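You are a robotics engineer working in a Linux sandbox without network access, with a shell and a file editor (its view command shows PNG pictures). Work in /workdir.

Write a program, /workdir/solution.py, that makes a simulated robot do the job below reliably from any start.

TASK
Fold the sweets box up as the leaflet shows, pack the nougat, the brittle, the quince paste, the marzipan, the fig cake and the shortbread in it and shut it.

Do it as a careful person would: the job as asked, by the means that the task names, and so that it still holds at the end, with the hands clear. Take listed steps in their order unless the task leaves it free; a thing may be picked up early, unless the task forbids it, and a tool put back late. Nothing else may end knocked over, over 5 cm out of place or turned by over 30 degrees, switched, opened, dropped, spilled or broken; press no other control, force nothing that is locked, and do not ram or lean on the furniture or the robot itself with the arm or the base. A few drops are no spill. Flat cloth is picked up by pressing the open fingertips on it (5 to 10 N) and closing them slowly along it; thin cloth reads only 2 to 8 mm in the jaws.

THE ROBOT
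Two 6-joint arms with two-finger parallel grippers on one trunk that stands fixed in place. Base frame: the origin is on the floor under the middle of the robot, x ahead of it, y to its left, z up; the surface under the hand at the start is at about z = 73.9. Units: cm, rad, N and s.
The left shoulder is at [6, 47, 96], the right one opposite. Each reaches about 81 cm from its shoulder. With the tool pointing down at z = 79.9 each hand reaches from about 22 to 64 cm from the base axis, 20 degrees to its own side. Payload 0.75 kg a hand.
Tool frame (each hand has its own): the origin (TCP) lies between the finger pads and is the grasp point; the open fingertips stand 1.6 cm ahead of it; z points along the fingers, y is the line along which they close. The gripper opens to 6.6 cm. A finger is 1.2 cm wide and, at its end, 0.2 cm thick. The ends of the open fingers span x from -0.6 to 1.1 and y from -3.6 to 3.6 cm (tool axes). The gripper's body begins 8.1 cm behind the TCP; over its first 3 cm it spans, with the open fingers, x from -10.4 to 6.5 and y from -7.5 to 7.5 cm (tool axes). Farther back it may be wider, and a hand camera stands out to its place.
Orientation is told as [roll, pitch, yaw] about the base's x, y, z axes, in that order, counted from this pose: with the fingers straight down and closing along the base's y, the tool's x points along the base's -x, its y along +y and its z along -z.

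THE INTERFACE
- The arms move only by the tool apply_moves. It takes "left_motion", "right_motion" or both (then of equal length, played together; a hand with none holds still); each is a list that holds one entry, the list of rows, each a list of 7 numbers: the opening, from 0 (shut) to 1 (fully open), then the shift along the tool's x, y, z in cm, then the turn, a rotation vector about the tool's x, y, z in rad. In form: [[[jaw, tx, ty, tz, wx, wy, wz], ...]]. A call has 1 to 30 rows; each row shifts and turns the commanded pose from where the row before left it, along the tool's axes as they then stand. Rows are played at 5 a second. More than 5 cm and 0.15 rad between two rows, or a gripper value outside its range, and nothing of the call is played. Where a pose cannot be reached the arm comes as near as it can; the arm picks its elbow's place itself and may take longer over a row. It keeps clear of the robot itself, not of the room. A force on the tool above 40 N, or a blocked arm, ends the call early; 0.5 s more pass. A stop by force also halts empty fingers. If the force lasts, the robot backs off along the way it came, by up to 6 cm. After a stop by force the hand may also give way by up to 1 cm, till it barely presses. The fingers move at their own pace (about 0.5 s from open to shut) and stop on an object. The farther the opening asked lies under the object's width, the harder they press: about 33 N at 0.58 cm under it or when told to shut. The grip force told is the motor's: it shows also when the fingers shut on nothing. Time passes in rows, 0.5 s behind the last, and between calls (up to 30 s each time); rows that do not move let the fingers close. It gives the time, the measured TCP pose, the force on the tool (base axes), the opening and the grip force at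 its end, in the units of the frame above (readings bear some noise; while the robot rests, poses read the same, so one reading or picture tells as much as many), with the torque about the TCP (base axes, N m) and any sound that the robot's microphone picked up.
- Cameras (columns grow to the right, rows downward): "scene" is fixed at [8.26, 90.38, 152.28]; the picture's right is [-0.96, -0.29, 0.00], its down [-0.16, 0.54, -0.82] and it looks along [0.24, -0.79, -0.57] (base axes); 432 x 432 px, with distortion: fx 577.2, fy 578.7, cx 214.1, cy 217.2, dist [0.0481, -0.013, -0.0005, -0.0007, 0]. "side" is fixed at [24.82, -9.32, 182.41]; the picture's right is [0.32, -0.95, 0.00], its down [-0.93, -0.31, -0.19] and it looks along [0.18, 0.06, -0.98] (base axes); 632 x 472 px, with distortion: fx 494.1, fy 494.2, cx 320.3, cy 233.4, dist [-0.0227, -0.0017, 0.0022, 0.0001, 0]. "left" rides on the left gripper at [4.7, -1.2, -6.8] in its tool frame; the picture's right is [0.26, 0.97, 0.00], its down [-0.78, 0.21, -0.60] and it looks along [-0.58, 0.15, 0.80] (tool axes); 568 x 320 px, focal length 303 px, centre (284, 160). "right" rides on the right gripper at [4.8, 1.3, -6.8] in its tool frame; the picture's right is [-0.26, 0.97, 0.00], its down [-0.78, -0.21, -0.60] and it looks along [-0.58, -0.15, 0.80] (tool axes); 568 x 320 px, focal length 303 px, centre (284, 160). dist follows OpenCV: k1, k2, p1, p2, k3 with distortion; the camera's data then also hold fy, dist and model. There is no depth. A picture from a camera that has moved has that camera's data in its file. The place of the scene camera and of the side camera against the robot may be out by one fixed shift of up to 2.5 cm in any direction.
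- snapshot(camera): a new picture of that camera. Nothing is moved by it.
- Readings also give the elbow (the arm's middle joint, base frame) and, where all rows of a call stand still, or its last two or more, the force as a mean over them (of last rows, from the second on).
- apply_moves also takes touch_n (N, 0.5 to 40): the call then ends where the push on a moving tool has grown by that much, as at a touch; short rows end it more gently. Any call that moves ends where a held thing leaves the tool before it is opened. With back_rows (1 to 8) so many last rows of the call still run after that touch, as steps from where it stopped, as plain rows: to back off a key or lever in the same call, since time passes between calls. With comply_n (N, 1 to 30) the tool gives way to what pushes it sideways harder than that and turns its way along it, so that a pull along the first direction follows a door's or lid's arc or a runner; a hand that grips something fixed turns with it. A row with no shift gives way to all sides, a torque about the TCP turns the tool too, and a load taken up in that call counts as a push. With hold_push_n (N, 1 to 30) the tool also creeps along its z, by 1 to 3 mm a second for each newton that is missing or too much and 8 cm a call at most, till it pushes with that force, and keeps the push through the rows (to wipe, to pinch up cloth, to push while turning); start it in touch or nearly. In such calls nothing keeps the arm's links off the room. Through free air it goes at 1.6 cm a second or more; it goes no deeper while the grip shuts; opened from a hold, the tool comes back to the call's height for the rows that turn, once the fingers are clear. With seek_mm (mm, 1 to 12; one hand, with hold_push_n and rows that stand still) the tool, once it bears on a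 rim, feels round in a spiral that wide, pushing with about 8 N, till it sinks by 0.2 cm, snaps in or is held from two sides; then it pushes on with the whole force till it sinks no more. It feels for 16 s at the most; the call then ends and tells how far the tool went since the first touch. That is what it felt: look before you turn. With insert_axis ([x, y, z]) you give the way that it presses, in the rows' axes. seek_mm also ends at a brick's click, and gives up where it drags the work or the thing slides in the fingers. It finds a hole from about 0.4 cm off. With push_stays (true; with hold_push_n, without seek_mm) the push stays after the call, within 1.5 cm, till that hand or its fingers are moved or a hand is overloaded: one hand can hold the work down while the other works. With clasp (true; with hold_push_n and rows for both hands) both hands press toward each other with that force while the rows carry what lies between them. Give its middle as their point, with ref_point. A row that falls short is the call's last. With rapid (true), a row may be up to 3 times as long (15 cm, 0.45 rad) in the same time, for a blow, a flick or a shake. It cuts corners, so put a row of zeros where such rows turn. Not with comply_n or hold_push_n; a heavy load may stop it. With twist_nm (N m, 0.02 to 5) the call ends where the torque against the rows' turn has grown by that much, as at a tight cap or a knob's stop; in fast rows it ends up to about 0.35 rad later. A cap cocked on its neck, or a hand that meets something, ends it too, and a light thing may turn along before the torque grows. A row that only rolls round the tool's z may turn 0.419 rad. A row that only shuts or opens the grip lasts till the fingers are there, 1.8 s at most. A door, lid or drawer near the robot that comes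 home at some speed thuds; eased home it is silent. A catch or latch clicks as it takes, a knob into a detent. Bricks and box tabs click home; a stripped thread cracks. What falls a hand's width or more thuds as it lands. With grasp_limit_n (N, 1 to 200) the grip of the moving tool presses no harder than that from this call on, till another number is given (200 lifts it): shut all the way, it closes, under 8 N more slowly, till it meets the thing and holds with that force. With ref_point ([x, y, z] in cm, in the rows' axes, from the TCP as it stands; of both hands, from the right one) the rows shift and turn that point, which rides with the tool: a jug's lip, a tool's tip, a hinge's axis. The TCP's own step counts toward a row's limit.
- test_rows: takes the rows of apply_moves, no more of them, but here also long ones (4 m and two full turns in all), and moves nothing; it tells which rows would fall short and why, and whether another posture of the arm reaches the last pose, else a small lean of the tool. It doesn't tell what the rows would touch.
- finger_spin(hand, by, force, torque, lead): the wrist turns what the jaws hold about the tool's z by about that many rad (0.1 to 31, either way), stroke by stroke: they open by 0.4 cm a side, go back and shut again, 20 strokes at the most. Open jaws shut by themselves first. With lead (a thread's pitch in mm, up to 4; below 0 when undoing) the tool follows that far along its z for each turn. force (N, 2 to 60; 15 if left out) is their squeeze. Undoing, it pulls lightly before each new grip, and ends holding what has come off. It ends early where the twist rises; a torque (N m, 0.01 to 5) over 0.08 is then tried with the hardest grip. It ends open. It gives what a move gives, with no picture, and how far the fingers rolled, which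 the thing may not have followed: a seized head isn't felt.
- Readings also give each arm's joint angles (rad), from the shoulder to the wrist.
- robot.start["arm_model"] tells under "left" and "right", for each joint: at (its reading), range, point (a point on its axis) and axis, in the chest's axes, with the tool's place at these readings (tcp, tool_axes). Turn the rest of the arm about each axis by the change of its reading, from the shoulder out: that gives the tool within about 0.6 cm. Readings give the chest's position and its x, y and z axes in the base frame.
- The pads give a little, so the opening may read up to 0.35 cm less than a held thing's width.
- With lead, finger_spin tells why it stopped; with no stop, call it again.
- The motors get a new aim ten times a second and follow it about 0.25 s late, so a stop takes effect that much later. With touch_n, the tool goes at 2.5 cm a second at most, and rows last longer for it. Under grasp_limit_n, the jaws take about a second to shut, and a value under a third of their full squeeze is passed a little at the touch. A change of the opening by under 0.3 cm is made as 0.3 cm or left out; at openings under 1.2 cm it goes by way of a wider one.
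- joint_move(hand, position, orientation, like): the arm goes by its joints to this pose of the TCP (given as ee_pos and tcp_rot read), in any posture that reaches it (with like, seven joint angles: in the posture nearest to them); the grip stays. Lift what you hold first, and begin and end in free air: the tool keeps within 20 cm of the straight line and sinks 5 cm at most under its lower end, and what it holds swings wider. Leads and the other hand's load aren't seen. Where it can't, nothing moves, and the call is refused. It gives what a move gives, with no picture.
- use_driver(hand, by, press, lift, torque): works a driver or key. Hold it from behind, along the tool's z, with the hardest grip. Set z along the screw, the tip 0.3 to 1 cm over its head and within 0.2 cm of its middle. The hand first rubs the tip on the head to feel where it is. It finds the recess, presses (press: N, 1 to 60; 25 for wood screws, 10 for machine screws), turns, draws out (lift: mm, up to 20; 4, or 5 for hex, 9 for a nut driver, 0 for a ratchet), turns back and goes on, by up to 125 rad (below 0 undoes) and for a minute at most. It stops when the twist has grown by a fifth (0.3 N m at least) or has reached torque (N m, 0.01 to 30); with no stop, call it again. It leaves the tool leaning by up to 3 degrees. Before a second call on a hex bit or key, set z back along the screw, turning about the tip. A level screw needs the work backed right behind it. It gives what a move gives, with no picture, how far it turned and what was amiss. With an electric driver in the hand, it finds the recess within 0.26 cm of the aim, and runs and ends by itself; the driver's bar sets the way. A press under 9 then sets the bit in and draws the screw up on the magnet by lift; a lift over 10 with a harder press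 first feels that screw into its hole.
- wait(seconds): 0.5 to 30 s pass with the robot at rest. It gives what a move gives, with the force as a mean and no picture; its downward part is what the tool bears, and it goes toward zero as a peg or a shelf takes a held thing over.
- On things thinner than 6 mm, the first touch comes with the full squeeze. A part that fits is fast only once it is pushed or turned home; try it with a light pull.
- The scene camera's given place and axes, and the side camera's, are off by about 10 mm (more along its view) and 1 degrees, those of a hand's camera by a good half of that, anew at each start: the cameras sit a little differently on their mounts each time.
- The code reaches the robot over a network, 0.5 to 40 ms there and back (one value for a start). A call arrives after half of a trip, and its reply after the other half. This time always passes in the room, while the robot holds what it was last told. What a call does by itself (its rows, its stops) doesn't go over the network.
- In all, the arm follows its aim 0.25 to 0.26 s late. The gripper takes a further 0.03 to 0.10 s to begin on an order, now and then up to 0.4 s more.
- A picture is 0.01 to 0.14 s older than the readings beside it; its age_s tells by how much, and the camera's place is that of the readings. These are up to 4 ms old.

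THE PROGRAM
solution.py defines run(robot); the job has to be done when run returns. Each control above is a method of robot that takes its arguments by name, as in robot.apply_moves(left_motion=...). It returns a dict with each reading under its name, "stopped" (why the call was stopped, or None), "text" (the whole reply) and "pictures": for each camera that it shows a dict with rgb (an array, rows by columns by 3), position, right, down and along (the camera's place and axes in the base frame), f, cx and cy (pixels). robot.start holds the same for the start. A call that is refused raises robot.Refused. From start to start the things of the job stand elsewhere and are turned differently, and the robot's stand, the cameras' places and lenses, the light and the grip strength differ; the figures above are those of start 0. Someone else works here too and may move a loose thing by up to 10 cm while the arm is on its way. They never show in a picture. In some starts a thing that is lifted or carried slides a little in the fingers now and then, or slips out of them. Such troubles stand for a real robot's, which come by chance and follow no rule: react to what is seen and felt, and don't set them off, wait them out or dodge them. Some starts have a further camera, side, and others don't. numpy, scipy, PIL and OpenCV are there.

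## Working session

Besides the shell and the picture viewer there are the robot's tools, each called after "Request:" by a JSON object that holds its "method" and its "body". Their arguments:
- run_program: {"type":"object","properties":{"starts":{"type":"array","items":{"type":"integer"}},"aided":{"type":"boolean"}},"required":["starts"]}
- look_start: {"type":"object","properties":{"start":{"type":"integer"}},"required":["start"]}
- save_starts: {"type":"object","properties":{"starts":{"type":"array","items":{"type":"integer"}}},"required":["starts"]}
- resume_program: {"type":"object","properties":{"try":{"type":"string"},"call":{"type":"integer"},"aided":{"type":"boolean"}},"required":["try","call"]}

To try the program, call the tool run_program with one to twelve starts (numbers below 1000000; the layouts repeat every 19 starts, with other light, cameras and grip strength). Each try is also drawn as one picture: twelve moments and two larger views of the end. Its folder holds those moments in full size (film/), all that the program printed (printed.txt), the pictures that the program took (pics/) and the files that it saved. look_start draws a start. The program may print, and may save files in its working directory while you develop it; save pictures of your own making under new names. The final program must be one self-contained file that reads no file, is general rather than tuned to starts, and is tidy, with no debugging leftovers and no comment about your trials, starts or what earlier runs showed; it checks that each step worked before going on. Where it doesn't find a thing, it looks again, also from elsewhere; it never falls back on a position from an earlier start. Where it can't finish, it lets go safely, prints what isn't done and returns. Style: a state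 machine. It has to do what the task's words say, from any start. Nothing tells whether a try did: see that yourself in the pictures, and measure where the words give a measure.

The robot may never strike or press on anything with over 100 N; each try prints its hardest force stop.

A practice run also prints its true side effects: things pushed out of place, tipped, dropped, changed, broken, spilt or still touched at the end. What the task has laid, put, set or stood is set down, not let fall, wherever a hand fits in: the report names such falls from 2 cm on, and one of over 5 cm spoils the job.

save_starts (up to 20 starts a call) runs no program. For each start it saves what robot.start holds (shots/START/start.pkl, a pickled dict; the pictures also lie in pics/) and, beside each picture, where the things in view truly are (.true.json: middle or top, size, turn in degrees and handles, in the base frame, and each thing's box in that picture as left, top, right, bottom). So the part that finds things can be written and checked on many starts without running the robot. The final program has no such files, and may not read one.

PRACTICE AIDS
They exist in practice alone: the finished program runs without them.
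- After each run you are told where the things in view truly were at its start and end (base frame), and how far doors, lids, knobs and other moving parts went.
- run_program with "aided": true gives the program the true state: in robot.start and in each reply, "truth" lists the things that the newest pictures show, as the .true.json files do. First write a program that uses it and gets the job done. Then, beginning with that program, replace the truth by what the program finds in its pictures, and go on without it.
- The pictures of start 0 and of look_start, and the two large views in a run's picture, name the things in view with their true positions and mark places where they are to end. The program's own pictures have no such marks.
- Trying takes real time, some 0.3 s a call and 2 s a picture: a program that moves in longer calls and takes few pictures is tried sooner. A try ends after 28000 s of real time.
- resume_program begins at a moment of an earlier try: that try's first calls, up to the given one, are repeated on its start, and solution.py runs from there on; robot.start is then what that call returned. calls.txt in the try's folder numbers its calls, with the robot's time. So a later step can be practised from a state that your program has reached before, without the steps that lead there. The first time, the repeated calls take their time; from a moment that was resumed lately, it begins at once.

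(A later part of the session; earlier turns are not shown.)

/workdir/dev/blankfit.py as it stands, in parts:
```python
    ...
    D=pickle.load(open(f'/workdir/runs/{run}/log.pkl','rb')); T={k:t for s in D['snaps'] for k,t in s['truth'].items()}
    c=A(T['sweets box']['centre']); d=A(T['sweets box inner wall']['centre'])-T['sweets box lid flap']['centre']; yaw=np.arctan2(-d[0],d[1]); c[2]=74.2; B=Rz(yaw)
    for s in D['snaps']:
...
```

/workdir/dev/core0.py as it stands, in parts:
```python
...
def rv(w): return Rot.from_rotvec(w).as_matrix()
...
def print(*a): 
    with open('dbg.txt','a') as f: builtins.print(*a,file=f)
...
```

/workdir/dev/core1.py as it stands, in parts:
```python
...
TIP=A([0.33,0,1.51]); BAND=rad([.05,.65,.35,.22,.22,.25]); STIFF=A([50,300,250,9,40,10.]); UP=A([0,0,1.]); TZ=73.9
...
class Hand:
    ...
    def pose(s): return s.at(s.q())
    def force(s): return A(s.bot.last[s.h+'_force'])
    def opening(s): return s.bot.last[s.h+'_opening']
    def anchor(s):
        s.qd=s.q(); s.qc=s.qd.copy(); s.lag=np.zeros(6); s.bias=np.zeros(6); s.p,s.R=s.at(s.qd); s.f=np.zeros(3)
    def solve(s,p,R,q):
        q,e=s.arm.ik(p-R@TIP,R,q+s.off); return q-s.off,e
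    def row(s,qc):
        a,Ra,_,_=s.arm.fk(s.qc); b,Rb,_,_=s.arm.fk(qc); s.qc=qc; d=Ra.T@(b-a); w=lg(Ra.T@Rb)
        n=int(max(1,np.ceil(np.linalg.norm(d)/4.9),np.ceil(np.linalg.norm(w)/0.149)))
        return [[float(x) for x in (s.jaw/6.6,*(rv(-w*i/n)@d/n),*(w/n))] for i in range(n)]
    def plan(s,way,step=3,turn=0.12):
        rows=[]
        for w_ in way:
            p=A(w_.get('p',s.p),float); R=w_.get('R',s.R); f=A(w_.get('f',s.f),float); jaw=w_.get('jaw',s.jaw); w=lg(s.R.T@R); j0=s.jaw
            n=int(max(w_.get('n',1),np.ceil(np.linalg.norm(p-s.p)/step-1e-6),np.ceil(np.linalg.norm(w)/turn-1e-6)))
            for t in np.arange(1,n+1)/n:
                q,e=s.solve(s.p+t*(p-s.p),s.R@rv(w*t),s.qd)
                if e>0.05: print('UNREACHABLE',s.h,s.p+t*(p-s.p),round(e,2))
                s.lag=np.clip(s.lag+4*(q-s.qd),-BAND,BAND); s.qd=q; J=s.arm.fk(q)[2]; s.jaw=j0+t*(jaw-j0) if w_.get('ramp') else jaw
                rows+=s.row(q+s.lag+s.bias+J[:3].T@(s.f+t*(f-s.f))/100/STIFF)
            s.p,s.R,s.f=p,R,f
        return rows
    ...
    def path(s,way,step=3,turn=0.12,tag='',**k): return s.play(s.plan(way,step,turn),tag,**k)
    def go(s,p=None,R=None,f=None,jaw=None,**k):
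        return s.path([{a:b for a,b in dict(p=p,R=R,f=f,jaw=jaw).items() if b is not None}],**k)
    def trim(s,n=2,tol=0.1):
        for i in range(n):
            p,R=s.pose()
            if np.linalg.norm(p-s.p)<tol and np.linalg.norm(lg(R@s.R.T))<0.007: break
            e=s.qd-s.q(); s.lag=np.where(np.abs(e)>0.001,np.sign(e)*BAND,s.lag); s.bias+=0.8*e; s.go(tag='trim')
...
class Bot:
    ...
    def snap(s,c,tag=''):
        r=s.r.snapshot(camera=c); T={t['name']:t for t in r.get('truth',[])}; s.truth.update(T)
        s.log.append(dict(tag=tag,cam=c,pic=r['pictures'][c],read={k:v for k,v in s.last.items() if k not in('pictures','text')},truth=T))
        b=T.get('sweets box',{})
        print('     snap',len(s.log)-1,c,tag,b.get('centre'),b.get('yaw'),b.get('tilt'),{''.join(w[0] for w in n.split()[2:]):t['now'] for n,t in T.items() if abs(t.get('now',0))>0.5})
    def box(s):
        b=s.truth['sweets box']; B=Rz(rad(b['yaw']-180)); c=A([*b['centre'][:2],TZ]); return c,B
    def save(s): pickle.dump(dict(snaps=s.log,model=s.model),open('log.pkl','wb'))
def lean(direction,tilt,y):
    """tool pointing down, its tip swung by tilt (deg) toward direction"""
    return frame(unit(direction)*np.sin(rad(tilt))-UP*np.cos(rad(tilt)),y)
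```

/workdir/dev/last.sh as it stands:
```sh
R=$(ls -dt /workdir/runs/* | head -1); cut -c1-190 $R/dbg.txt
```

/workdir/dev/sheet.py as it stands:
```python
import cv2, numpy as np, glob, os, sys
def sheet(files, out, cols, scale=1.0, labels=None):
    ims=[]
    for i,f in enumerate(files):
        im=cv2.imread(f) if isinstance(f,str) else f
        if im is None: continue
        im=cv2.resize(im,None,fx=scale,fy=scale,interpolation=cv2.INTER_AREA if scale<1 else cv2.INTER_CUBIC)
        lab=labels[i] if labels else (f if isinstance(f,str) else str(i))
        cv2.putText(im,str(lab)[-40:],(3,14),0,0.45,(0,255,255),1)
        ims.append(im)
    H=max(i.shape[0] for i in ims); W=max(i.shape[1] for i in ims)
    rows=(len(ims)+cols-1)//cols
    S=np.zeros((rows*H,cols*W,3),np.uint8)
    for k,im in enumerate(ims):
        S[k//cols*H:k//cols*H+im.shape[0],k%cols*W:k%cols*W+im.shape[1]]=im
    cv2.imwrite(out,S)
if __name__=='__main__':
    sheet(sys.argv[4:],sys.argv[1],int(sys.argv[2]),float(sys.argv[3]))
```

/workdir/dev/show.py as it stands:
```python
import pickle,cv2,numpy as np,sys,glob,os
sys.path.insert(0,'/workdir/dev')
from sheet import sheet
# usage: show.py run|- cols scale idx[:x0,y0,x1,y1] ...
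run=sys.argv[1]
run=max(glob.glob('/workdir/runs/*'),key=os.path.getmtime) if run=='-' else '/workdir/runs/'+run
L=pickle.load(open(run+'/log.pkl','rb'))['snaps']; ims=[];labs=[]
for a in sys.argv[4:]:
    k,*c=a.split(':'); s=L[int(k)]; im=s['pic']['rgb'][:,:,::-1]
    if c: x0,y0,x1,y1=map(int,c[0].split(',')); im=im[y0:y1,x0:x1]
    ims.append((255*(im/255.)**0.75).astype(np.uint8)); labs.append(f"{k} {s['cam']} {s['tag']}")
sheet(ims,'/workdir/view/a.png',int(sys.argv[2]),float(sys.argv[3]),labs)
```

```bash
cd /workdir
cat > solution.py <<'EOF'
import sys; sys.path.insert(0,'/workdir/dev')
from core1 import *
def ang(b,name,cam='right'):
    r=b.r.snapshot(camera=cam); T={t['name']:t for t in r['truth']}; b.truth.update(T); b.log.append(dict(tag='',cam=cam,pic=r['pictures'][cam]))
    return T.get('sweets box '+name,{}).get('now')
def pinch(b,hinge,out,width,grip,press,name,top=56):
    h=b.R; c,B=b.box(); D=-(B@A([*out,0])); Hh=c+B@A([*hinge,0.3]); op=min(6.6,width+0.9); ax=np.cross(UP,D)
    ln=3.5; RR=lean(D,ln,D); I=Hh+0.45*D; M=I-op/2*RR[:,1]
    h.path([dict(p=h.p*[1,1,0]+78*UP,jaw=op),dict(p=M+2*UP,R=RR)]); h.trim(); h.go(M+.6*UP); h.trim(); h.go(M+.1*UP,f=[0,0,-press+10])
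    st=[]
    for k in range(7):
        F=h.force()[2]; T=A(b.last['right_torque'])@ax; st.append((ln,F,T.round(2)))
        if T<-0.1 and F>press-4: break
        if T>=-0.1: ln-=0.7
        h.go(R=lean(D,ln,D),f=h.f-UP*0.6*(press-F))
    h.path([dict(jaw=0,n=3)],grasp_limit_n=grip); st+=[h.opening(),b.last['right_finger_force'],(A(b.last['right_torque'])@ax).round(2)]
    p,R=h.pose(); I=p+R[:,1]*h.opening()/2; out=[]; o=h.opening(); I[2]=h.p[2]+R[2,1]*o/2
    for a in (3,8,12,16,20,25,30,36,44,top,top-15,top-28):
        if h.opening()<width-0.9: break
        RR=lean(D,-a,D); h.go(I-o/2*RR[:,1],RR,turn=0.05); out.append((a,h.opening(),round(h.force()[2]),(A(b.last['right_torque'])@ax).round(2)))
        if a in(8,20,36,top,top-28): out.append(ang(b,name))
    h.go(f=[0,0,0]); h.path([dict(jaw=min(6.6,h.opening()+.4),n=2)]); h.go(h.p-3*h.R[:,2])
    builtins.print(name,grip,press,str([st,out]).replace('np.float64',''),ang(b,name),b.truth['sweets box']['centre'])
def run(robot):
    b=Bot(robot,17); L,R=b.L,b.R
    b.snap('right')
    pinch(b,(-10.15,-2),(-1,0),4.89,24,24,'right side',50)
    pinch(b,(0,-34.35),(0,-1),4.14,20,22,'lid flap')
    b.save()
EOF
```

```text
(no output)
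```

Request:
{"method": "resume_program", "body": {"try": "006_start17", "call": 10, "aided": true}}

```text
start 17: the program ran to its end; ended at 52 s after 35 calls; force stops 1, the hardest at 40 N; side effects: none; picture: runs/014_start17/film.png
truly, at the start (base frame, cm): sweets box middle [41.2, -15.1, 74.0], turned -179.0 degrees; nougat middle [28.4, 10.8, 74.8], turned 5.0 degrees; sweets box inside top [41.2, -15.3, 74.2], turned -179.0 degrees; brittle middle [29.3, 21.3, 74.8], turned -24.0 degrees; quince paste middle [39.0, 9.9, 74.8], turned -4.0 degrees; marzipan middle [40.4, 23.0, 74.8], turned -30.0 degrees; fig cake middle [56.7, 9.2, 74.8], turned 20.0 degrees; shortbread middle [48.5, 11.5, 74.8], turned 36.0 degrees; sweets box inner wall middle [40.9, 3.0, 74.0], turned to 0.0 degrees (shut 90.0, open 0.0); sweets box right side middle [28.6, -15.4, 74.0], turned to 0.0 degrees (shut 90.0, open 0.0); sweets box wall top middle [40.9, 0.3, 74.0], turned to -0.0 degrees (shut 90.0, open 0.0); sweets box right front ear middle [28.4, -2.6, 74.0], turned to -0.0 degrees (shut 90.0, open 0.0); sweets box front wall middle [41.0, -2.5, 74.0], turned to -0.0 degrees (shut 90.0, open 0.0); sweets box right back ear middle [28.8, -27.9, 74.0], turned to 0.0 degrees (shut 90.0, open 0.0); sweets box back wall middle [41.4, -27.8, 74.0], turned to -0.0 degrees (shut 90.0, open 0.0); sweets box left side middle [53.8, -14.9, 74.0], turned to 0.0 degrees (shut 90.0, open 0.0)
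truly, at the end (base frame, cm): sweets box middle [45.4, -15.2, 74.1], turned -180.0 degrees; nougat middle [28.4, 10.8, 74.8], turned 5.0 degrees; sweets box inside top [45.4, -15.3, 74.2], turned -180.0 degrees; brittle middle [29.3, 21.3, 74.8], turned -24.0 degrees; quince paste middle [39.0, 9.9, 74.8], turned -4.0 degrees; marzipan middle [40.4, 23.0, 74.8], turned -30.0 degrees; fig cake middle [56.7, 9.2, 74.8], turned 20.0 degrees; shortbread middle [48.5, 11.5, 74.8], turned 36.0 degrees; sweets box lid flap middle [45.5, -51.5, 74.2], turned to 5.1 degrees (shut 90.0, open 0.0); sweets box lid middle [45.5, -39.9, 74.1], turned to -0.1 degrees (shut 90.0, open 0.0); sweets box left lid wing middle [57.1, -40.2, 74.1], turned to 0.0 degrees (shut 90.0, open 0.0); sweets box right lid wing middle [33.9, -40.2, 74.1], turned to 0.0 degrees (shut 90.0, open 0.0); sweets box back wall middle [45.5, -27.8, 74.1], turned to 0.1 degrees (shut 90.0, open 0.0); sweets box inner wall middle [45.4, 3.0, 74.1], turned to -0.0 degrees (shut 90.0, open 0.0); sweets box left back ear middle [58.1, -27.7, 74.1], turned to 0.0 degrees (shut 90.0, open 0.0); sweets box wall top middle [45.4, 0.3, 74.1], turned to -0.0 degrees (shut 90.0, open 0.0)
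truly, parts that move: sweets box inner wall turns from 90 (shut) to 0 (open) degrees: 0 at the start, 0 to 0 on the way, -0 at the end; sweets box right side turns from 90 (shut) to 0 (open) degrees: 0 at the start, 0 to 0.7 on the way, -0 at the end; sweets box wall top turns from 90 (shut) to 0 (open) degrees: -0 at the start, -0 to -0 on the way, -0 at the end; sweets box right front ear turns from 90 (shut) to 0 (open) degrees: -0 at the start, -0 to 0.8 on the way, 0.7 at the end; sweets box front wall turns from 90 (shut) to 0 (open) degrees: -0 at the start, -0 to 0.1 on the way, 0 at the end; sweets box right back ear turns from 90 (shut) to 0 (open) degrees: 0 at the start, 0 to 1.1 on the way, 1.1 at the end; sweets box back wall turns from 90 (shut) to 0 (open) degrees: -0 at the start, -0 to 0.1 on the way, 0.1 at the end; sweets box left side turns from 90 (shut) to 0 (open) degrees: 0 at the start, 0 to 0 on the way, 0 at the end
right side 24 24 [[(3.5, (17.9), (0.59)), (2.8, (17.5), (-0.63)), (2.8, (20.7), (-0.66)), 4.26, 24.8, (-0.49)], [(3, 2.74, 5, (0.08))]] -0.0 [45.0, -14.8, 74.1]
lid flap 20 22 [[(3.5, (15.9), (0.32)), (2.8, (20.6), (-0.67)), 3.78, 19.0, (-0.46)], [(3, 3.78, 7, (-0.31)), (8, 3.76, 7, (-0.34)), 10.4, (12, 3.76, 10, (-0.35)), (16, 3.76, 19, (-0.51)), (20, 3.76, 20, (-0.49)), 20.5, (25, 3.74, 23, (-0.5)), (30, 0.0, 9, (-0.01))]] 5.1 [45.4, -15.2, 74.1]
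```

```bash
cd /workdir
cat > solution.py <<'EOF'
import sys; sys.path.insert(0,'/workdir/dev')
from core1 import *
def ang(b,name,cam='right'):
    r=b.r.snapshot(camera=cam); T={t['name']:t for t in r['truth']}; b.truth.update(T); b.log.append(dict(tag=name,cam=cam,pic=r['pictures'][cam]))
    return T.get('sweets box '+name,{}).get('now')
def pinch(b,hinge,out,width,grips,press,name,ln=3.3,top=45):
    h=b.R; c,B=b.box(); D=-(B@A([*out,0])); Hh=c+B@A([*hinge,0.3]); op=width+0.6; ax=np.cross(UP,D)
    RR=lean(D,ln,D); I=Hh+0.3*D; M=I-op/2*RR[:,1]
    h.path([dict(p=h.p*[1,1,0]+79*UP,jaw=op),dict(p=M+2*UP,R=RR)]); h.trim(); h.go(M+.6*UP); h.trim(); h.go(M,f=[0,0,-press])
    T=lambda:(A(b.last['right_torque'])@ax).round(2)
    st=[T()]
    h.path([dict(jaw=0,n=3)],grasp_limit_n=grips[0]); ang(b,name); c2,_=b.box(); p,R=h.pose()
    st+=[h.opening(),T(),'in',((p+R[:,1]*h.opening()/2-Hh-(c2-c))@D).round(2),'z',(p[2]-R[2,1]*h.opening()/2-TZ).round(2)]
    o=h.opening(); I=M+RR[:,1]*o/2; out=[]
    for k,a in enumerate((2,6,10,14,18,22,26,30,35,top,top-12,top-23)):
        if h.opening()<width-0.9: break
        RR=lean(D,-a,D); h.go(I-o/2*RR[:,1],RR,turn=0.05,grasp_limit_n=grips[min(k,len(grips)-1)]); out.append((a,h.opening()))
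        if a in(6,22,top,top-23): out.append(ang(b,name))
    h.go(f=[0,0,0]); h.path([dict(jaw=min(6.6,h.opening()+.4),n=2)]); h.go(h.p-3*h.R[:,2])
    builtins.print(name,grips,press,str([st,out]).replace('np.float64',''),ang(b,name),b.truth['sweets box']['centre'])
def run(robot):
    b=Bot(robot,17); L,R=b.L,b.R
    b.snap('right')
    pinch(b,(-10.15,-2),(-1,0),4.89,(10,14,20,26,30),18,'right side')
    pinch(b,(-9.7,-26),(-1,0),4.12,(10,14,20,26,30),18,'right lid wing',ln=3.6)
    pinch(b,(0,-34.35),(0,-1),4.14,(20,28),18,'lid flap',ln=3.6)
    b.save()
EOF
```

```text
(no output)
```

Request:
{"method": "resume_program", "body": {"try": "006_start17", "call": 10, "aided": true}}

```text
start 17: the program ran to its end; ended at 83 s after 66 calls; force stops 1, the hardest at 41 N; side effects: none; picture: runs/015_start17/film.png
truly, at the start (base frame, cm): sweets box middle [41.2, -15.1, 74.0], turned -179.0 degrees; nougat middle [28.4, 10.8, 74.8], turned 5.0 degrees; sweets box inside top [41.2, -15.3, 74.2], turned -179.0 degrees; brittle middle [29.3, 21.3, 74.8], turned -24.0 degrees; quince paste middle [39.0, 9.9, 74.8], turned -4.0 degrees; marzipan middle [40.4, 23.0, 74.8], turned -30.0 degrees; fig cake middle [56.7, 9.2, 74.8], turned 20.0 degrees; shortbread middle [48.5, 11.5, 74.8], turned 36.0 degrees; sweets box inner wall middle [40.9, 3.0, 74.0], turned to 0.0 degrees (shut 90.0, open 0.0); sweets box right side middle [28.6, -15.4, 74.0], turned to 0.0 degrees (shut 90.0, open 0.0); sweets box wall top middle [40.9, 0.3, 74.0], turned to -0.0 degrees (shut 90.0, open 0.0); sweets box right front ear middle [28.4, -2.6, 74.0], turned to -0.0 degrees (shut 90.0, open 0.0); sweets box front wall middle [41.0, -2.5, 74.0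], turned to -0.0 degrees (shut 90.0, open 0.0); sweets box right back ear middle [28.8, -27.9, 74.0], turned to 0.0 degrees (shut 90.0, open 0.0); sweets box back wall middle [41.4, -27.8, 74.0], turned to -0.0 degrees (shut 90.0, open 0.0); sweets box left side middle [53.8, -14.9, 74.0], turned to 0.0 degrees (shut 90.0, open 0.0)
truly, at the end (base frame, cm): sweets box middle [45.3, -14.9, 74.0], turned -176.0 degrees; nougat middle [28.4, 10.8, 74.8], turned 5.0 degrees; sweets box inside top [45.3, -15.1, 74.2], turned -176.0 degrees; brittle middle [29.3, 21.3, 74.8], turned -24.0 degrees; quince paste middle [39.0, 9.9, 74.8], turned -4.0 degrees; marzipan middle [40.4, 23.0, 74.8], turned -30.0 degrees; fig cake middle [56.7, 9.2, 74.8], turned 20.0 degrees; shortbread middle [48.5, 11.5, 74.8], turned 36.0 degrees; sweets box lid flap middle [47.7, -51.2, 74.1], turned to 0.0 degrees (shut 90.0, open 0.0); sweets box lid middle [46.9, -39.6, 74.0], turned to -0.0 degrees (shut 90.0, open 0.0); sweets box left lid wing middle [58.6, -39.1, 74.1], turned to 0.0 degrees (shut 90.0, open 0.0); sweets box right lid wing middle [35.4, -40.6, 74.5], turned to 14.2 degrees (shut 90.0, open 0.0); sweets box inner wall middle [44.1, 3.2, 74.1], turned to -0.0 degrees (shut 90.0, open 0.0); sweets box back wall middle [46.1, -27.5, 74.1], turned to 0.0 degrees (shut 90.0, open 0.0); sweets box wall top middle [44.3, 0.5, 74.1], turned to -0.0 degrees (shut 90.0, open 0.0); sweets box right front ear middle [32.0, -3.0, 74.6], turned to 0.0 degrees (shut 90.0, open 0.0)
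truly, parts that move: sweets box inner wall turns from 90 (shut) to 0 (open) degrees: 0 at the start, 0 to 0 on the way, -0 at the end; sweets box right side turns from 90 (shut) to 0 (open) degrees: 0 at the start, 0 to 42.9 on the way, 13.1 at the end; sweets box wall top turns from 90 (shut) to 0 (open) degrees: -0 at the start, -0 to -0 on the way, -0 at the end; sweets box right front ear turns from 90 (shut) to 0 (open) degrees: -0 at the start, -0 to -0 on the way, 0 at the end; sweets box front wall turns from 90 (shut) to 0 (open) degrees: -0 at the start, -0 to 0.2 on the way, 0.1 at the end; sweets box right back ear turns from 90 (shut) to 0 (open) degrees: 0 at the start, 0 to 0 on the way, 0 at the end; sweets box back wall turns from 90 (shut) to 0 (open) degrees: -0 at the start, -0 to -0 on the way, 0 at the end; sweets box left side turns from 90 (shut) to 0 (open) degrees: 0 at the start, 0 to 0 on the way, 0 at the end
right side (10, 14, 20, 26, 30) 18 [[(-0.5), 4.67, (-0.69), 'in', (-0.08), 'z', (-0.06)], [(2, 4.67), (6, 4.66), 8.9, (10, 4.66), (14, 4.64), (18, 4.62), (22, 4.62), 22.9, (26, 4.21), (30, 4.21), (35, 4.19), (45, 4.19), 42.9, (33, 0.0)]] 13.1 [45.2, -14.8, 74.1]
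right lid wing (10, 14, 20, 26, 30) 18 [[(-0.35), 4.0, (-0.34), 'in', (0.0), 'z', (0.07)], [(2, 3.98), (6, 3.97), 9.5, (10, 3.94), (14, 3.73), (18, 3.73), (22, 3.71), 25.0, (26, 3.71), (30, 3.71), (35, 3.71), (45, 3.66), 16.6, (33, 0.0)]] 14.2 [45.2, -14.8, 74.1]
lid flap (20, 28) 18 [[(-0.52), 3.97, (-0.43), 'in', (0.03), 'z', (0.05)], [(2, 0.24)]] 0.0 [45.3, -14.9, 74.0]
```

```bash
cd /workdir; bash dev/last.sh | grep -v trim | cut -c1-120 | sed -n '4,60p'; python3 dev/show.py - 3 0.75 1 3 4 7 9 10
```

```text
 17.4 r  [ 31.8 -17.5  74. ] e [-0.4 -0.3 -0.1] [-0.4  0.6  0.1] F [-3. -2. 23.] j 5.47 0.1 
 23.3 r  [ 32.2 -17.5  74. ] e [-0.1 -0.3 -0.1] [-0.2  0.2 -0.2] F [-2. -4. 23.] j 4.67 8.4 
 24.3 r  [ 32.2 -17.5  74.2] e [-0.1 -0.3 -0.1] [-0.2 -0.  -0.1] F [-6. -6. 20.] j 4.67 8.1 
 25.2 r  [ 32.2 -17.5  74.4] e [-0.  -0.3 -0.1] [-0.4 -0.1  0. ] F [-7. -8. 23.] j 4.66 14.6 
 26.2 r  [ 32.3 -17.5  74.5] e [-0.  -0.3 -0.1] [-0.7 -0.6  0.1] F [-9. -8. 25.] j 4.66 20.2 
 27.2 r  [ 32.3 -17.5  74.7] e [-0.  -0.3 -0.1] [-1.1 -1.1  0.3] F [-10.  -7.  24.] j 4.64 24.2 
 28.1 r  [ 32.4 -17.4  74.8] e [ 0.  -0.2 -0.1] [-1.4 -1.2  0.5] F [-11.  -8.  25.] j 4.62 25.3 
 29.1 r  [ 32.5 -17.5  75. ] e [ 0.1 -0.2 -0.1] [-1.8 -1.9  1. ] F [-12.  -8.  28.] j 4.62 24.9 
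 30.3 r  [ 32.8 -17.4  75.2] e [ 0.3 -0.2  0. ] [-1.1 -2.1  3. ] F [-8. -3. 28.] j 4.21 25.1 
 31.3 r  [ 32.9 -17.4  75.3] e [ 0.3 -0.2 -0. ] [-1.3 -3.   3.2] F [-12.  -7.  31.] j 4.21 25.1 
 32.2 r  [ 33.  -17.4  75.5] e [ 0.3 -0.2  0. ] [-1.4 -3.4  3.6] F [-13.  -5.  32.] j 4.19 24.9 
 33.5 r  [ 33.3 -17.4  75.8] e [ 0.4 -0.2  0. ] [-1.5 -4.2  4.4] F [-15.  -6.  37.] j 4.19 25.4 
 35.9 r  [ 33.8 -18.3  74.4] e [ 1.2 -1.  -1.1] [-1.3 -4.2  3.7] F [ 0. -1.  2.] j 0.0 18.6 stopped in row 5 (right hand
 36.6 r  [ 33.8 -18.3  74.4] e [ 0.  0. -0.] [-0. -0. -0.] F [-1. -1.  3.] j 0.0 18.7 
 37.7 r  [ 33.7 -18.3  74.6] e [-0.1  0.   0.2] [-0.   0.3  0.2] F [-2. -3.  3.] j 0.37 0.0 
 38.7 r  [ 35.2 -18.1  76.6] e [-0.1 -0.1 -0.4] [-0.8  0.5 -0.1] F [ 0.  0. -3.] j 0.4 0.1 
 41.1 r  [ 35.1 -41.2  76.2] e [-0.2  0.3  0.2] [0.2 0.2 0. ] F [ 5.  1. -3.] j 4.72 0.0 
 43.3 r  [ 35.2 -41.6  74.7] e [-0.  -0.1  0. ] [ 0.1  0.2 -0.1] F [-1. -1.  2.] j 4.72 0.1 
 44.0 r  [ 35.1 -41.7  74.1] e [-0.2 -0.2  0.1] [-0.1  0.7 -0.4] F [-6. -1. 22.] j 4.64 0.0 
 50.0 r  [ 35.4 -41.7  74.1] e [ 0.1 -0.2  0. ] [ 0.1  0.2 -0.3] F [-2. -1. 25.] j 4.0 9.1 
 51.0 r  [ 35.4 -41.7  74.3] e [ 0.1 -0.1  0. ] [ 0.1 -0.3 -0.4] F [-5. -2. 23.] j 3.98 8.7 
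 51.9 r  [ 35.4 -41.7  74.4] e [ 0.1 -0.1  0. ] [ 0.3 -0.4 -0.4] F [-7. -1. 24.] j 3.97 14.9 
 52.9 r  [ 35.4 -41.7  74.6] e [ 0.1 -0.1  0. ] [-0.1 -0.3 -0.3] F [-8. -1. 25.] j 3.94 19.4 
 53.8 r  [ 35.4 -41.7  74.7] e [ 0.  -0.1  0. ] [ 0.  -0.6 -0.1] F [-8. -2. 26.] j 3.73 25.5 
 54.8 r  [ 35.4 -41.7  74.8] e [ 0.1 -0.1  0.1] [ 0.1 -0.6 -0.2] F [-10.  -0.  29.] j 3.73 25.4 
 55.7 r  [ 35.5 -41.7  75. ] e [ 0.1 -0.1  0. ] [ 0.  -0.7 -0.1] F [-13.  -2.  32.] j 3.71 24.7 
 56.7 r  [ 35.6 -41.7  75.1] e [ 0.1 -0.1  0. ] [ 0.  -0.7  0. ] F [-13.  -0.  33.] j 3.71 25.2 
 57.6 r  [ 35.7 -41.6  75.2] e [ 0.1 -0.1  0. ] [-0.1 -0.8 -0. ] F [-14.  -1.  35.] j 3.71 25.2 
 58.6 r  [ 35.7 -41.6  75.3] e [ 0.1 -0.1  0. ] [-0.  -1.1  0.1] F [-14.  -1.  34.] j 3.71 25.3 
 59.8 r  [ 35.8 -41.6  75.5] e [-0.1 -0.1 -0. ] [ 0.5 -5.7  0.3] F [ 3.  2. -2.] j 3.66 0.1 stopped in row 4 (right hand
 61.0 r  [ 35.6 -41.6  75. ] e [ 0.  -0.1 -0.3] [-0.3 -0.4 -0.4] F [ 4. -0. -4.] j 0.0 18.5 
 61.7 r  [ 35.6 -41.6  75. ] e [-0.  -0.1 -0.3] [-0.3 -0.5 -0.4] F [ 4. -0. -4.] j 0.0 18.1 
 64.1 r  [ 35.6 -41.7  74.9] e [ 0.  -0.1 -0.4] [-0.2 -0.8 -0.4] F [ 1.  1. -1.] j 0.4 0.0 
 64.9 r  [ 37.  -41.5  77.4] e [-0.2 -0.  -0.4] [-0.2 -0.4 -0.1] F [ 0.  0. -4.] j 0.4 0.1 
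 68.5 r  [ 47.6 -51.   76. ] e [-0.1  0.1 -0.1] [-0.  -0.2 -0. ] F [-5.  1.  2.] j 4.74 0.0 
 70.7 r  [ 47.6 -51.2  74.6] e [-0.1 -0.1 -0.1] [-0.   0.3 -0.1] F [-4.  0.  1.] j 4.74 0.0 
 72.3 r  [ 47.7 -51.3  74.1] e [-0.1 -0.2  0. ] [-0.4 -0.1  0.3] F [-3. -0. 22.] j 4.75 0.8 
 78.2 r  [ 47.7 -51.   74.1] e [-0.1  0.1  0. ] [-0.4  0.2  0.6] F [-6.  0. 21.] j 3.97 17.9 
 79.9 r  [ 47.6 -50.7  74.2] e [-0.1  0.5 -0. ] [ 0.2 -0.2 -0.4] F [ 2.  2. 11.] j 0.24 0.5 
 80.7 r  [ 47.6 -50.7  74.2] e [-0.1  0.5  0. ] [ 0.1 -0.2 -0.2] F [ 1.  1. -1.] j 0.0 19.8 
 81.8 r  [ 47.6 -51.1  74.3] e [-0.1  0.1  0. ] [-0.2 -0.3 -0.2] F [ 1.  0. -2.] j 0.4 0.0 
 82.6 r  [ 47.7 -51.1  77.1] e [-0.1 -0.1 -0.2] [-0.1 -0.2 -0.4] F [-0.  0. -3.] j 0.4 0.1 
```

```bash
cd /workdir
python3 - <<'EOF'
import re
s=open('/workdir/dev/core1.py').read()
s=s.replace("rows+=s.row(q+s.lag+s.bias+J[:3].T@(s.f+t*(f-s.f))/100/STIFF)","F=s.f+t*(f-s.f); M=s.m+t*(m-s.m)+np.cross(s.R@rv(w*t)@TIP,F)/100\n                rows+=s.row(q+s.lag+s.bias+(J[:3].T@F/100+J[3:].T@M)/STIFF)")
s=s.replace("j0=s.jaw\n","j0=s.jaw; m=A(w_.get('m',0*f if 'f' in w_ else s.m),float)\n")
s=s.replace("s.p,s.R,s.f=p,R,f","s.p,s.R,s.f,s.m=p,R,f,m").replace("s.f=np.zeros(3)\n","s.f=np.zeros(3); s.m=np.zeros(3)\n")
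open('/workdir/dev/core1.py','w').write(s)
EOF
cat > dev/steps.py <<'EOF'
from core1 import *
def ang(b,name,cam='right'):
    r=b.r.snapshot(camera=cam); T={t['name']:t for t in r['truth']}; b.truth.update(T); b.log.append(dict(tag=name,cam=cam,pic=r['pictures'][cam]))
    return T.get('sweets box '+name,{}).get('now')
class Pinch:
    def __init__(s,h,hinge,D,sign=1):
        s.h=h; s.D=D; s.ax=np.cross(UP,D); s.I=hinge; s.sg=sign; s.a=0
    def R(s,a): return lean(s.D,-a,s.D*s.sg)
    def at(s,a,o,press,torque=0,up=0,**k):
        R=s.R(a); r=R[:,1]*s.sg*o/2; f=-press*UP
        return dict(p=s.I+up*UP-r,R=R,f=f,m=np.cross(r,f)/100+torque*s.ax,**k)
    def roll(s,a,o,press,torque=0,up=0,**k):
        n=max(1,int(np.ceil(abs(a-s.a)/5))); P=np.linspace(s.last,[press,torque,up],n+1)[1:]
        r=s.h.path([s.at(x,o,*p) for x,p in zip(np.linspace(s.a,a,n+1)[1:],P)],**k); s.a=a; s.last=[press,torque,up]; return r
    def find(s):
        p,R=s.h.pose(); q=p+R[:,1]*s.sg*s.h.opening()/2; s.I=s.I+s.D*((q-s.I)@s.D)
def fold(b,h,hinge,D,width,name,sign=1,top=48,over=36):
    P=Pinch(h,hinge+0.3*D,D,sign); op=width+0.6; ln=np.degrees(0.27/width); out=[]
    h.path([dict(p=h.p*[1,1,0]+82*UP,jaw=op),P.at(-ln,op,0,up=8),P.at(-ln,op,0,up=2)]); h.trim(); h.path([P.at(-ln,op,0,up=.6)]); h.trim()
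    h.path([P.at(-ln,op,18)]); P.a=-ln; P.last=[18,0,0]
    h.path([dict(jaw=0,n=3)],grasp_limit_n=10); o=h.opening(); P.I=P.I-D*(op-o)/2; out.append(o)
    for a,g,t in ((5,10,.15),(9,14,.2),(13,20,.25),(25,33,.4),(top,33,.5)):
        P.roll(a,o,np.interp(a,[13,top],[18,8]),t,grasp_limit_n=g); out.append((a,h.opening(),round(h.force()[2])))
        if h.opening()<width-1: break
    out.append(ang(b,name))
    h.path([P.at(P.a,op,2,jaw=op,n=3)]); P.last=[2,0,0]; P.roll(0,op,2); out.append(ang(b,name))
    for k in range(4):
        if k==0: h.path([P.at(0,op,14)]); h.path([dict(jaw=0,n=3)]); P.last=[14,0,0]; P.I=P.I-D*(op-h.opening())/2
        o=h.opening(); out.append(('o',o,ang(b,name)))
        if o<0.9: break
        P.roll(top,o,8,.5); out.append((h.opening(),round(h.force()[2]),ang(b,name))); o=h.opening(); P.roll(0,o,8,0); P.I=P.I-D*(o-h.opening())/2
    P.roll(0,o,0,0,up=.3); P.roll(over,o,0,.5,up=.3); out.append((h.opening(),ang(b,name))); P.roll(0,o,0,0,up=.3)
    h.path([dict(jaw=2.5,n=2),dict(p=h.p+8*UP)])
    builtins.print(name,str(out).replace('np.float64',''),ang(b,name),b.truth['sweets box']['centre'],b.truth['sweets box']['yaw'])
EOF
cat > solution.py <<'EOF'
import sys; sys.path.insert(0,'/workdir/dev')
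from steps import *
def run(robot):
    b=Bot(robot,17); L,R=b.L,b.R
    b.snap('right'); c,B=b.box()
    fold(b,R,c+B@A([-10.15,-2,.3]),B[:,0],4.89,'right side')
    c,B=b.box()
    fold(b,R,c+B@A([10.15,-6,.3]),-B[:,0],4.89,'left side',sign=-1)
    b.snap('scene'); b.save()
EOF
```

```text
(no output)
```

Request:
{"method": "resume_program", "body": {"try": "006_start17", "call": 10, "aided": true}}

```text
start 17: the program ran to its end; ended at 76 s after 50 calls; force stops 1, the hardest at 40 N; side effects: none; picture: runs/016_start17/film.png
truly, at the start (base frame, cm): sweets box middle [41.2, -15.1, 74.0], turned -179.0 degrees; nougat middle [28.4, 10.8, 74.8], turned 5.0 degrees; sweets box inside top [41.2, -15.3, 74.2], turned -179.0 degrees; brittle middle [29.3, 21.3, 74.8], turned -24.0 degrees; quince paste middle [39.0, 9.9, 74.8], turned -4.0 degrees; marzipan middle [40.4, 23.0, 74.8], turned -30.0 degrees; fig cake middle [56.7, 9.2, 74.8], turned 20.0 degrees; shortbread middle [48.5, 11.5, 74.8], turned 36.0 degrees; sweets box inner wall middle [40.9, 3.0, 74.0], turned to 0.0 degrees (shut 90.0, open 0.0); sweets box right side middle [28.6, -15.4, 74.0], turned to 0.0 degrees (shut 90.0, open 0.0); sweets box wall top middle [40.9, 0.3, 74.0], turned to -0.0 degrees (shut 90.0, open 0.0); sweets box right front ear middle [28.4, -2.6, 74.0], turned to -0.0 degrees (shut 90.0, open 0.0); sweets box front wall middle [41.0, -2.5, 74.0], turned to -0.0 degrees (shut 90.0, open 0.0); sweets box right back ear middle [28.8, -27.9, 74.0], turned to 0.0 degrees (shut 90.0, open 0.0); sweets box back wall middle [41.4, -27.8, 74.0], turned to -0.0 degrees (shut 90.0, open 0.0); sweets box left side middle [53.8, -14.9, 74.0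], turned to 0.0 degrees (shut 90.0, open 0.0)
truly, at the end (base frame, cm): sweets box middle [46.4, -14.6, 74.1], turned -179.0 degrees; nougat middle [28.4, 10.8, 74.8], turned 5.0 degrees; sweets box inside top [46.4, -14.8, 74.2], turned -179.0 degrees; brittle middle [29.3, 21.3, 74.8], turned -24.0 degrees; quince paste middle [39.0, 9.9, 74.8], turned -4.0 degrees; marzipan middle [40.4, 23.0, 74.8], turned -30.0 degrees; fig cake middle [56.7, 9.2, 74.8], turned 20.0 degrees; shortbread middle [48.5, 11.5, 74.8], turned 36.0 degrees; sweets box left back ear middle [59.2, -27.0, 74.1], turned to 0.1 degrees (shut 90.0, open 0.0); sweets box left side middle [59.0, -14.5, 74.1], turned to 0.6 degrees (shut 90.0, open 0.0); sweets box back wall middle [46.6, -27.3, 74.0], turned to -0.0 degrees (shut 90.0, open 0.0); sweets box leaflet middle [72.4, -26.5, 87.2], turned -90.0 degrees; sweets box left lid wing middle [58.4, -39.5, 74.1], turned to 0.0 degrees (shut 90.0, open 0.0); sweets box left front ear middle [58.8, -1.7, 74.1], turned to 0.0 degrees (shut 90.0, open 0.0); sweets box lid middle [46.7, -39.4, 74.0], turned to 0.0 degrees (shut 90.0, open 0.0); sweets box front wall middle [46.2, -2.0, 74.1], turned to 0.0 degrees (shut 90.0, open 0.0)
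truly, parts that move: sweets box inner wall turns from 90 (shut) to 0 (open) degrees: 0 at the start, 0 to 0 on the way, 0 at the end; sweets box right side turns from 90 (shut) to 0 (open) degrees: 0 at the start, -0.1 to 0 on the way, -0 at the end; sweets box wall top turns from 90 (shut) to 0 (open) degrees: -0 at the start, -0 to -0 on the way, -0 at the end; sweets box right front ear turns from 90 (shut) to 0 (open) degrees: -0 at the start, -0 to 0.2 on the way, 0.2 at the end; sweets box front wall turns from 90 (shut) to 0 (open) degrees: -0 at the start, -0 to 0.1 on the way, 0 at the end; sweets box right back ear turns from 90 (shut) to 0 (open) degrees: 0 at the start, 0 to 0.5 on the way, 0.5 at the end; sweets box back wall turns from 90 (shut) to 0 (open) degrees: -0 at the start, -0 to -0 on the way, -0 at the end; sweets box left side turns from 90 (shut) to 0 (open) degrees: 0 at the start, -0.1 to 1.1 on the way, 0.6 at the end
right side [0.0, (5, 0.0, 25), -0.1, -0.0, ('o', 0.0, -0.0), (0.0, -0.0)] -0.0 [46.1, -14.8, 74.1] -179.0
left side [5.18, (5, 3.63, 19), 1.1, 1.1, ('o', 5.18, 1.1), (0.0, 0, 0.6), ('o', 0.0, 0.6), (0.0, 0.6)] 0.6 [46.4, -14.6, 74.1] -179.0
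```

```bash
cd /workdir; bash dev/last.sh | cut -c1-120 | sed -n '1,12p;20,36p'
```

```text
     snap 0 right  [44.8, -15.0, 74.1] -179.0 0 {}
 13.1 r  [ 32.9 -17.4  77. ] e [ 0.6 -0.2  1. ] [ 0.3 -1.4 -0.1] F [0. 1. 2.] j 5.5 0.1 
 13.9 r trim [ 32.4 -17.3  76.2] e [ 0.2 -0.1  0.2] [-0.1 -0.4  0.2] F [-2. -3.  2.] j 5.5 0.0 
 14.6 r trim [ 32.3 -17.1  76.1] e [0.1 0.1 0. ] [ 0.2  0.1 -0.2] F [-2. -3.  2.] j 5.5 0.0 
 15.4 r  [ 32.4 -17.1  74.7] e [0.1 0.1 0. ] [ 0.2  0.1 -0.5] F [-1. -1.  2.] j 5.5 0.0 
 16.3 r trim [ 32.2 -17.2  74.5] e [-0.   0.1 -0.1] [-0.1 -0.1  0.6] F [ 4.  4. -3.] j 5.5 0.1 
 17.1 r trim [ 32.1 -17.2  74.6] e [-0.2 -0.  -0. ] [-0.   0.  -0.1] F [ 3.  3. -4.] j 5.5 0.0 
 18.1 r  [ 31.6 -17.5  74. ] e [-0.6 -0.3 -0. ] [-0.2  1.  -1.1] F [-0.  0.  4.] j 5.46 0.1 stopped in row 1 (right hand
 22.2 r  [ 31.4 -17.3  74.1] e [-0.2  0.2  0.1] [-0.   0.1  0.5] F [0. 1. 1.] j 0.0 19.4 
 23.1 r  [ 31.5 -17.4  74.1] e [-0.7 -0.1 -0.1] [-1.1  0.3  1.4] F [-8. -6. 25.] j 0.0 19.2 
 24.3 r  [ 29.8 -17.4  74.4] e [ 0.3 -0.1 -0. ] [-0.1 -0.1 -0.3] F [ 5.  4. -0.] j 5.47 0.8 
 25.1 r  [ 29.6 -17.4  74.2] e [ 0.1 -0.2 -0. ] [-0.3  0.3 -0.4] F [4. 3. 1.] j 5.46 0.1 
 41.0 r trim [ 58.5 -20.7  75.2] e [-0.3 -0.1 -0.8] [-0.3  0.7 -0.1] F [-1. -0. -2.] j 5.5 0.0 
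 41.7 r trim [ 58.6 -20.6  75.8] e [-0.2 -0.  -0.2] [-0.3  0.6 -0.1] F [-0. -1. -2.] j 5.5 0.1 
UNREACHABLE right [ 58.79 -20.58  74.65] 0.56
 42.5 r  [ 58.9 -20.5  75.4] e [0.1 0.1 0.7] [ 0.1 -0.4 -0.1] F [2. 0. 2.] j 5.5 0.0 
UNREACHABLE right [ 58.79 -20.58  74.65] 0.56
 43.2 r trim [ 59.  -20.4  75.2] e [0.2 0.2 0.6] [ 0.5 -0.5  0.3] F [2. 1. 2.] j 5.5 0.0 
UNREACHABLE right [ 58.79 -20.58  74.65] 0.56
 44.0 r trim [ 58.8 -20.6  74.7] e [ 0. -0.  0.] [-0.2 -0.3 -0.1] F [4. 2. 1.] j 5.5 0.1 
UNREACHABLE right [ 58.79 -20.58  74.05] 1.17
 44.8 r  [ 58.8 -20.8  74.1] e [-0.  -0.2  0. ] [-1.5 -1.6  0.2] F [ 4.  4. 20.] j 5.57 2.0 
UNREACHABLE right [ 58.79 -20.58  74.05] 1.17
UNREACHABLE right [ 58.79 -20.58  74.05] 1.17
UNREACHABLE right [ 58.79 -20.58  74.05] 1.17
 50.7 r  [ 58.7 -20.8  74.1] e [-0.1 -0.2  0.1] [-1.6 -1.6  0.8] F [ 2.  1. 20.] j 5.18 9.5 
 52.2 r  [ 58.3 -20.7  74.3] e [-0.5 -0.1 -0.1] [-1.3 -0.1  1. ] F [-2. -0. 19.] j 3.63 2.3 
 53.4 r  [ 58.8 -20.8  74.4] e [-0.1 -0.2 -0. ] [-0.5 -0.3  0.2] F [-8. -4.  7.] j 5.54 0.4 
 54.1 r  [ 58.9 -20.8  74.2] e [-0.1 -0.2 -0. ] [-0.2 -0.1  0.3] F [-8. -5.  6.] j 5.54 0.9 
```

```bash
cd /workdir
python3 - <<'EOF'
s=open('/workdir/dev/steps.py').read()
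s=s.replace("h.path([P.at(-ln,op,18)]); P.a","h.path([P.at(-ln,op,0,n=2),P.at(-ln,op,18,n=4)]); P.a")
s=s.replace("h.path([P.at(0,op,14)]);","h.path([P.at(0,op,14,n=3)]);")
s+='''
def drag(b,goal,yaw=0):
    h=b.R; c,B=b.box(); G=Rz(rad(yaw)); goal=A([*goal,TZ]); at=A([0,-5,.3])
    R=lean(B[:,0],0,B[:,1]); p=c+B@at
    h.path([dict(p=h.p*[1,1,0]+84*UP,jaw=6.6),dict(p=p+8*UP,R=R),dict(p=p+.7*UP)]); h.trim(); h.path([dict(p=p,n=2),dict(f=-9*UP,n=3)])
    h.go(goal+G@at,G@B.T@R,step=1,turn=.05); h.path([dict(f=0*UP,n=2),dict(p=h.p+10*UP)]); b.snap('right')
'''
open('/workdir/dev/steps.py','w').write(s)
EOF
cat > solution.py <<'EOF'
import sys; sys.path.insert(0,'/workdir/dev')
from steps import *
def run(robot):
    b=Bot(robot,17); L,R=b.L,b.R
    b.snap('right'); drag(b,(42,-21.5)); c,B=b.box()
    fold(b,R,c+B@A([-10.15,-2,.3]),B[:,0],4.89,'right side')
    c,B=b.box()
    fold(b,R,c+B@A([10.15,-4,.3]),-B[:,0],4.89,'left side',sign=-1)
    b.snap('scene'); b.save()
EOF
```

```text
(no output)
```

Request:
{"method": "resume_program", "body": {"try": "006_start17", "call": 10, "aided": true}}

```text
start 17: the program ran to its end; ended at 82 s after 55 calls; force stops 0; side effects: none; picture: runs/017_start17/film.png
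truly, at the start (base frame, cm): sweets box middle [41.2, -15.1, 74.0], turned -179.0 degrees; nougat middle [28.4, 10.8, 74.8], turned 5.0 degrees; sweets box inside top [41.2, -15.3, 74.2], turned -179.0 degrees; brittle middle [29.3, 21.3, 74.8], turned -24.0 degrees; quince paste middle [39.0, 9.9, 74.8], turned -4.0 degrees; marzipan middle [40.4, 23.0, 74.8], turned -30.0 degrees; fig cake middle [56.7, 9.2, 74.8], turned 20.0 degrees; shortbread middle [48.5, 11.5, 74.8], turned 36.0 degrees; sweets box inner wall middle [40.9, 3.0, 74.0], turned to 0.0 degrees (shut 90.0, open 0.0); sweets box right side middle [28.6, -15.4, 74.0], turned to 0.0 degrees (shut 90.0, open 0.0); sweets box wall top middle [40.9, 0.3, 74.0], turned to -0.0 degrees (shut 90.0, open 0.0); sweets box right front ear middle [28.4, -2.6, 74.0], turned to -0.0 degrees (shut 90.0, open 0.0); sweets box front wall middle [41.0, -2.5, 74.0], turned to -0.0 degrees (shut 90.0, open 0.0); sweets box right back ear middle [28.8, -27.9, 74.0], turned to 0.0 degrees (shut 90.0, open 0.0); sweets box back wall middle [41.4, -27.8, 74.0], turned to -0.0 degrees (shut 90.0, open 0.0); sweets box left side middle [53.8, -14.9, 74.0], turned to 0.0 degrees (shut 90.0, open 0.0)
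truly, at the end (base frame, cm): sweets box middle [44.6, -18.1, 74.1], turned -178.0 degrees; nougat middle [28.4, 10.8, 74.8], turned 5.0 degrees; sweets box inside top [44.6, -18.2, 74.2], turned -178.0 degrees; brittle middle [29.3, 21.3, 74.8], turned -24.0 degrees; quince paste middle [39.0, 9.9, 74.8], turned -4.0 degrees; marzipan middle [40.4, 23.0, 74.8], turned -30.0 degrees; fig cake middle [56.7, 9.2, 74.8], turned 20.0 degrees; shortbread middle [48.5, 11.5, 74.8], turned 36.0 degrees; sweets box left side middle [57.2, -17.6, 74.1], turned to 0.0 degrees (shut 90.0, open 0.0); sweets box left back ear middle [57.7, -30.2, 74.1], turned to 0.2 degrees (shut 90.0, open 0.0); sweets box back wall middle [45.1, -30.7, 74.0], turned to -0.0 degrees (shut 90.0, open 0.0); sweets box leaflet middle [72.4, -26.5, 87.2], turned -90.0 degrees; sweets box left front ear middle [56.8, -4.9, 74.1], turned to 0.1 degrees (shut 90.0, open 0.0); sweets box front wall middle [44.2, -5.5, 74.1], turned to 0.1 degrees (shut 90.0, open 0.0); sweets box left lid wing middle [57.2, -42.7, 74.1], turned to 0.0 degrees (shut 90.0, open 0.0); sweets box inner wall middle [44.0, 0.1, 74.1], turned to 0.0 degrees (shut 90.0, open 0.0)
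truly, parts that move: sweets box inner wall turns from 90 (shut) to 0 (open) degrees: 0 at the start, 0 to 0 on the way, 0 at the end; sweets box right side turns from 90 (shut) to 0 (open) degrees: 0 at the start, 0 to 12.3 on the way, -0 at the end; sweets box wall top turns from 90 (shut) to 0 (open) degrees: -0 at the start, -0 to -0 on the way, -0 at the end; sweets box right front ear turns from 90 (shut) to 0 (open) degrees: -0 at the start, -0 to 0.1 on the way, 0.1 at the end; sweets box front wall turns from 90 (shut) to 0 (open) degrees: -0 at the start, -0 to 0.1 on the way, 0.1 at the end; sweets box right back ear turns from 90 (shut) to 0 (open) degrees: 0 at the start, 0 to 0.3 on the way, 0.3 at the end; sweets box back wall turns from 90 (shut) to 0 (open) degrees: -0 at the start, -0 to -0 on the way, -0 at the end; sweets box left side turns from 90 (shut) to 0 (open) degrees: 0 at the start, 0 to 8 on the way, 0 at the end
right side [5.06, (5, 5.02, 19), (9, 4.99, 18), (13, 0.98, 7), -0.0, 0.0, ('o', 0.0, -0.0), (0.0, -0.0)] -0.0 [42.6, -18.1, 74.1] -179.0
left side [4.91, (5, 4.88, 14), (9, 1.58, 12), -0.0, 0.1, ('o', 0.0, -0.0), (0.0, -0.0)] 0.0 [44.6, -18.1, 74.1] -178.0
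```

```bash
cd /workdir; bash dev/last.sh | grep -v trim | cut -c1-120 | sed -n '2,16p;24,32p'
```

```text
 11.1 r  [ 45.4 -20.   75.9] e [0.5 0.  1. ] [ 0.7 -1.1 -0.3] F [1. 1. 2.] j 6.59 0.1 
 14.1 r  [ 44.7 -20.   74.2] e [-0.1 -0.  -0. ] [-0.2  0.1  0.1] F [-3. -2. 12.] j 6.59 0.0 
 16.3 r  [ 41.8 -25.7  74.2] e [-0.2  0.8  0. ] [0.4 0.  1.5] F [5. 5. 3.] j 6.56 0.1 
 18.0 r  [ 41.9 -26.3  84.2] e [-0.1  0.2  0. ] [0.2 0.1 0.6] F [ 0. -0. -2.] j 6.59 0.1 
     snap 1 right  [43.1, -18.3, 74.1] -179.0 0 {}
 21.8 r  [ 30.7 -20.6  76.2] e [ 0.2 -0.1  0.2] [-0.2 -0.6  0.3] F [ 1. -1.  2.] j 5.5 0.0 
 23.3 r  [ 30.5 -20.6  74.7] e [-0.  -0.1  0. ] [-0.4  0.2  0.3] F [-2. -2.  2.] j 5.5 0.1 
 26.5 r  [ 30.5 -20.7  74. ] e [-0.1 -0.1 -0. ] [ 0.1  0.4 -0.5] F [ 1. -1. 26.] j 5.55 1.1 
 32.5 r  [ 30.5 -20.7  74. ] e [-0.  -0.1 -0. ] [ 0.1  0.6 -0.8] F [ 2. -0. 21.] j 5.06 9.0 
 33.4 r  [ 30.6 -20.6  74.4] e [ 0.1 -0.1 -0. ] [-0.1  0.2 -0.8] F [-1. -3. 19.] j 5.02 8.6 
 34.7 r  [ 30.6 -20.6  74.6] e [ 0.1 -0.1 -0. ] [ 0.1  0.  -0.8] F [-1. -2. 18.] j 4.99 14.5 
 35.9 r  [ 30.8 -20.8  74.3] e [ 0.2 -0.3 -0.5] [-0.2  0.3  0.3] F [3. 1. 7.] j 0.98 0.7 
 37.1 r  [ 29.9 -20.1  74.8] e [-0.5  0.4  0. ] [0.3 0.3 0.6] F [1. 2. 1.] j 5.47 0.1 
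 38.2 r  [ 30.2 -20.4  74.2] e [-0.1  0.1 -0. ] [0.2 0.4 0.1] F [ 3.  3. -2.] j 5.52 0.1 
 39.4 r  [ 30.1 -20.5  74.2] e [-0.2  0.  -0. ] [ 0.1  0.3 -0.1] F [1. 2. 4.] j 5.57 0.8 
 57.7 r  [ 55.5 -21.9  74.1] e [ 0.2 -0.1  0. ] [-1.  -1.1  0.7] F [-4. -0. 26.] j 5.58 1.7 
 63.6 r  [ 55.3 -21.9  74.1] e [0. 0. 0.] [-1.4 -0.9  1.8] F [-8. -2. 25.] j 4.91 8.4 
 65.1 r  [ 55.2 -21.9  74.4] e [-0. -0.  0.] [-0.9 -0.5  1.7] F [ 2.  3. 14.] j 4.88 9.0 
 66.4 r  [ 54.7 -21.9  74.3] e [-0.5  0.  -0.3] [-0.8  0.4  1. ] F [-2.  0. 12.] j 1.58 0.8 
 67.6 r  [ 55.6 -22.2  74.6] e [ 0.1 -0.3  0. ] [-0.4 -0.1  0.5] F [-4. -3.  5.] j 5.5 0.3 
 68.6 r  [ 55.8 -22.   74.2] e [ 0.2 -0.1  0. ] [-0.3 -0.3  0.3] F [-8. -3.  4.] j 5.5 1.2 
 69.8 r  [ 55.8 -22.   74.2] e [ 0.3 -0.1 -0. ] [-0.4 -0.3  0.5] F [-6. -2. 21.] j 5.57 2.1 
 74.1 r  [ 55.4 -21.6  74.2] e [-0.1  0.2 -0. ] [-0.8 -0.2  1.6] F [-7. -2. 19.] j 0.0 4.9 
 74.9 r  [ 55.5 -21.6  74.2] e [-0.1  0.3 -0.3] [-0.2  0.1  0.5] F [ 6.  3. -2.] j 0.0 1.3 
```

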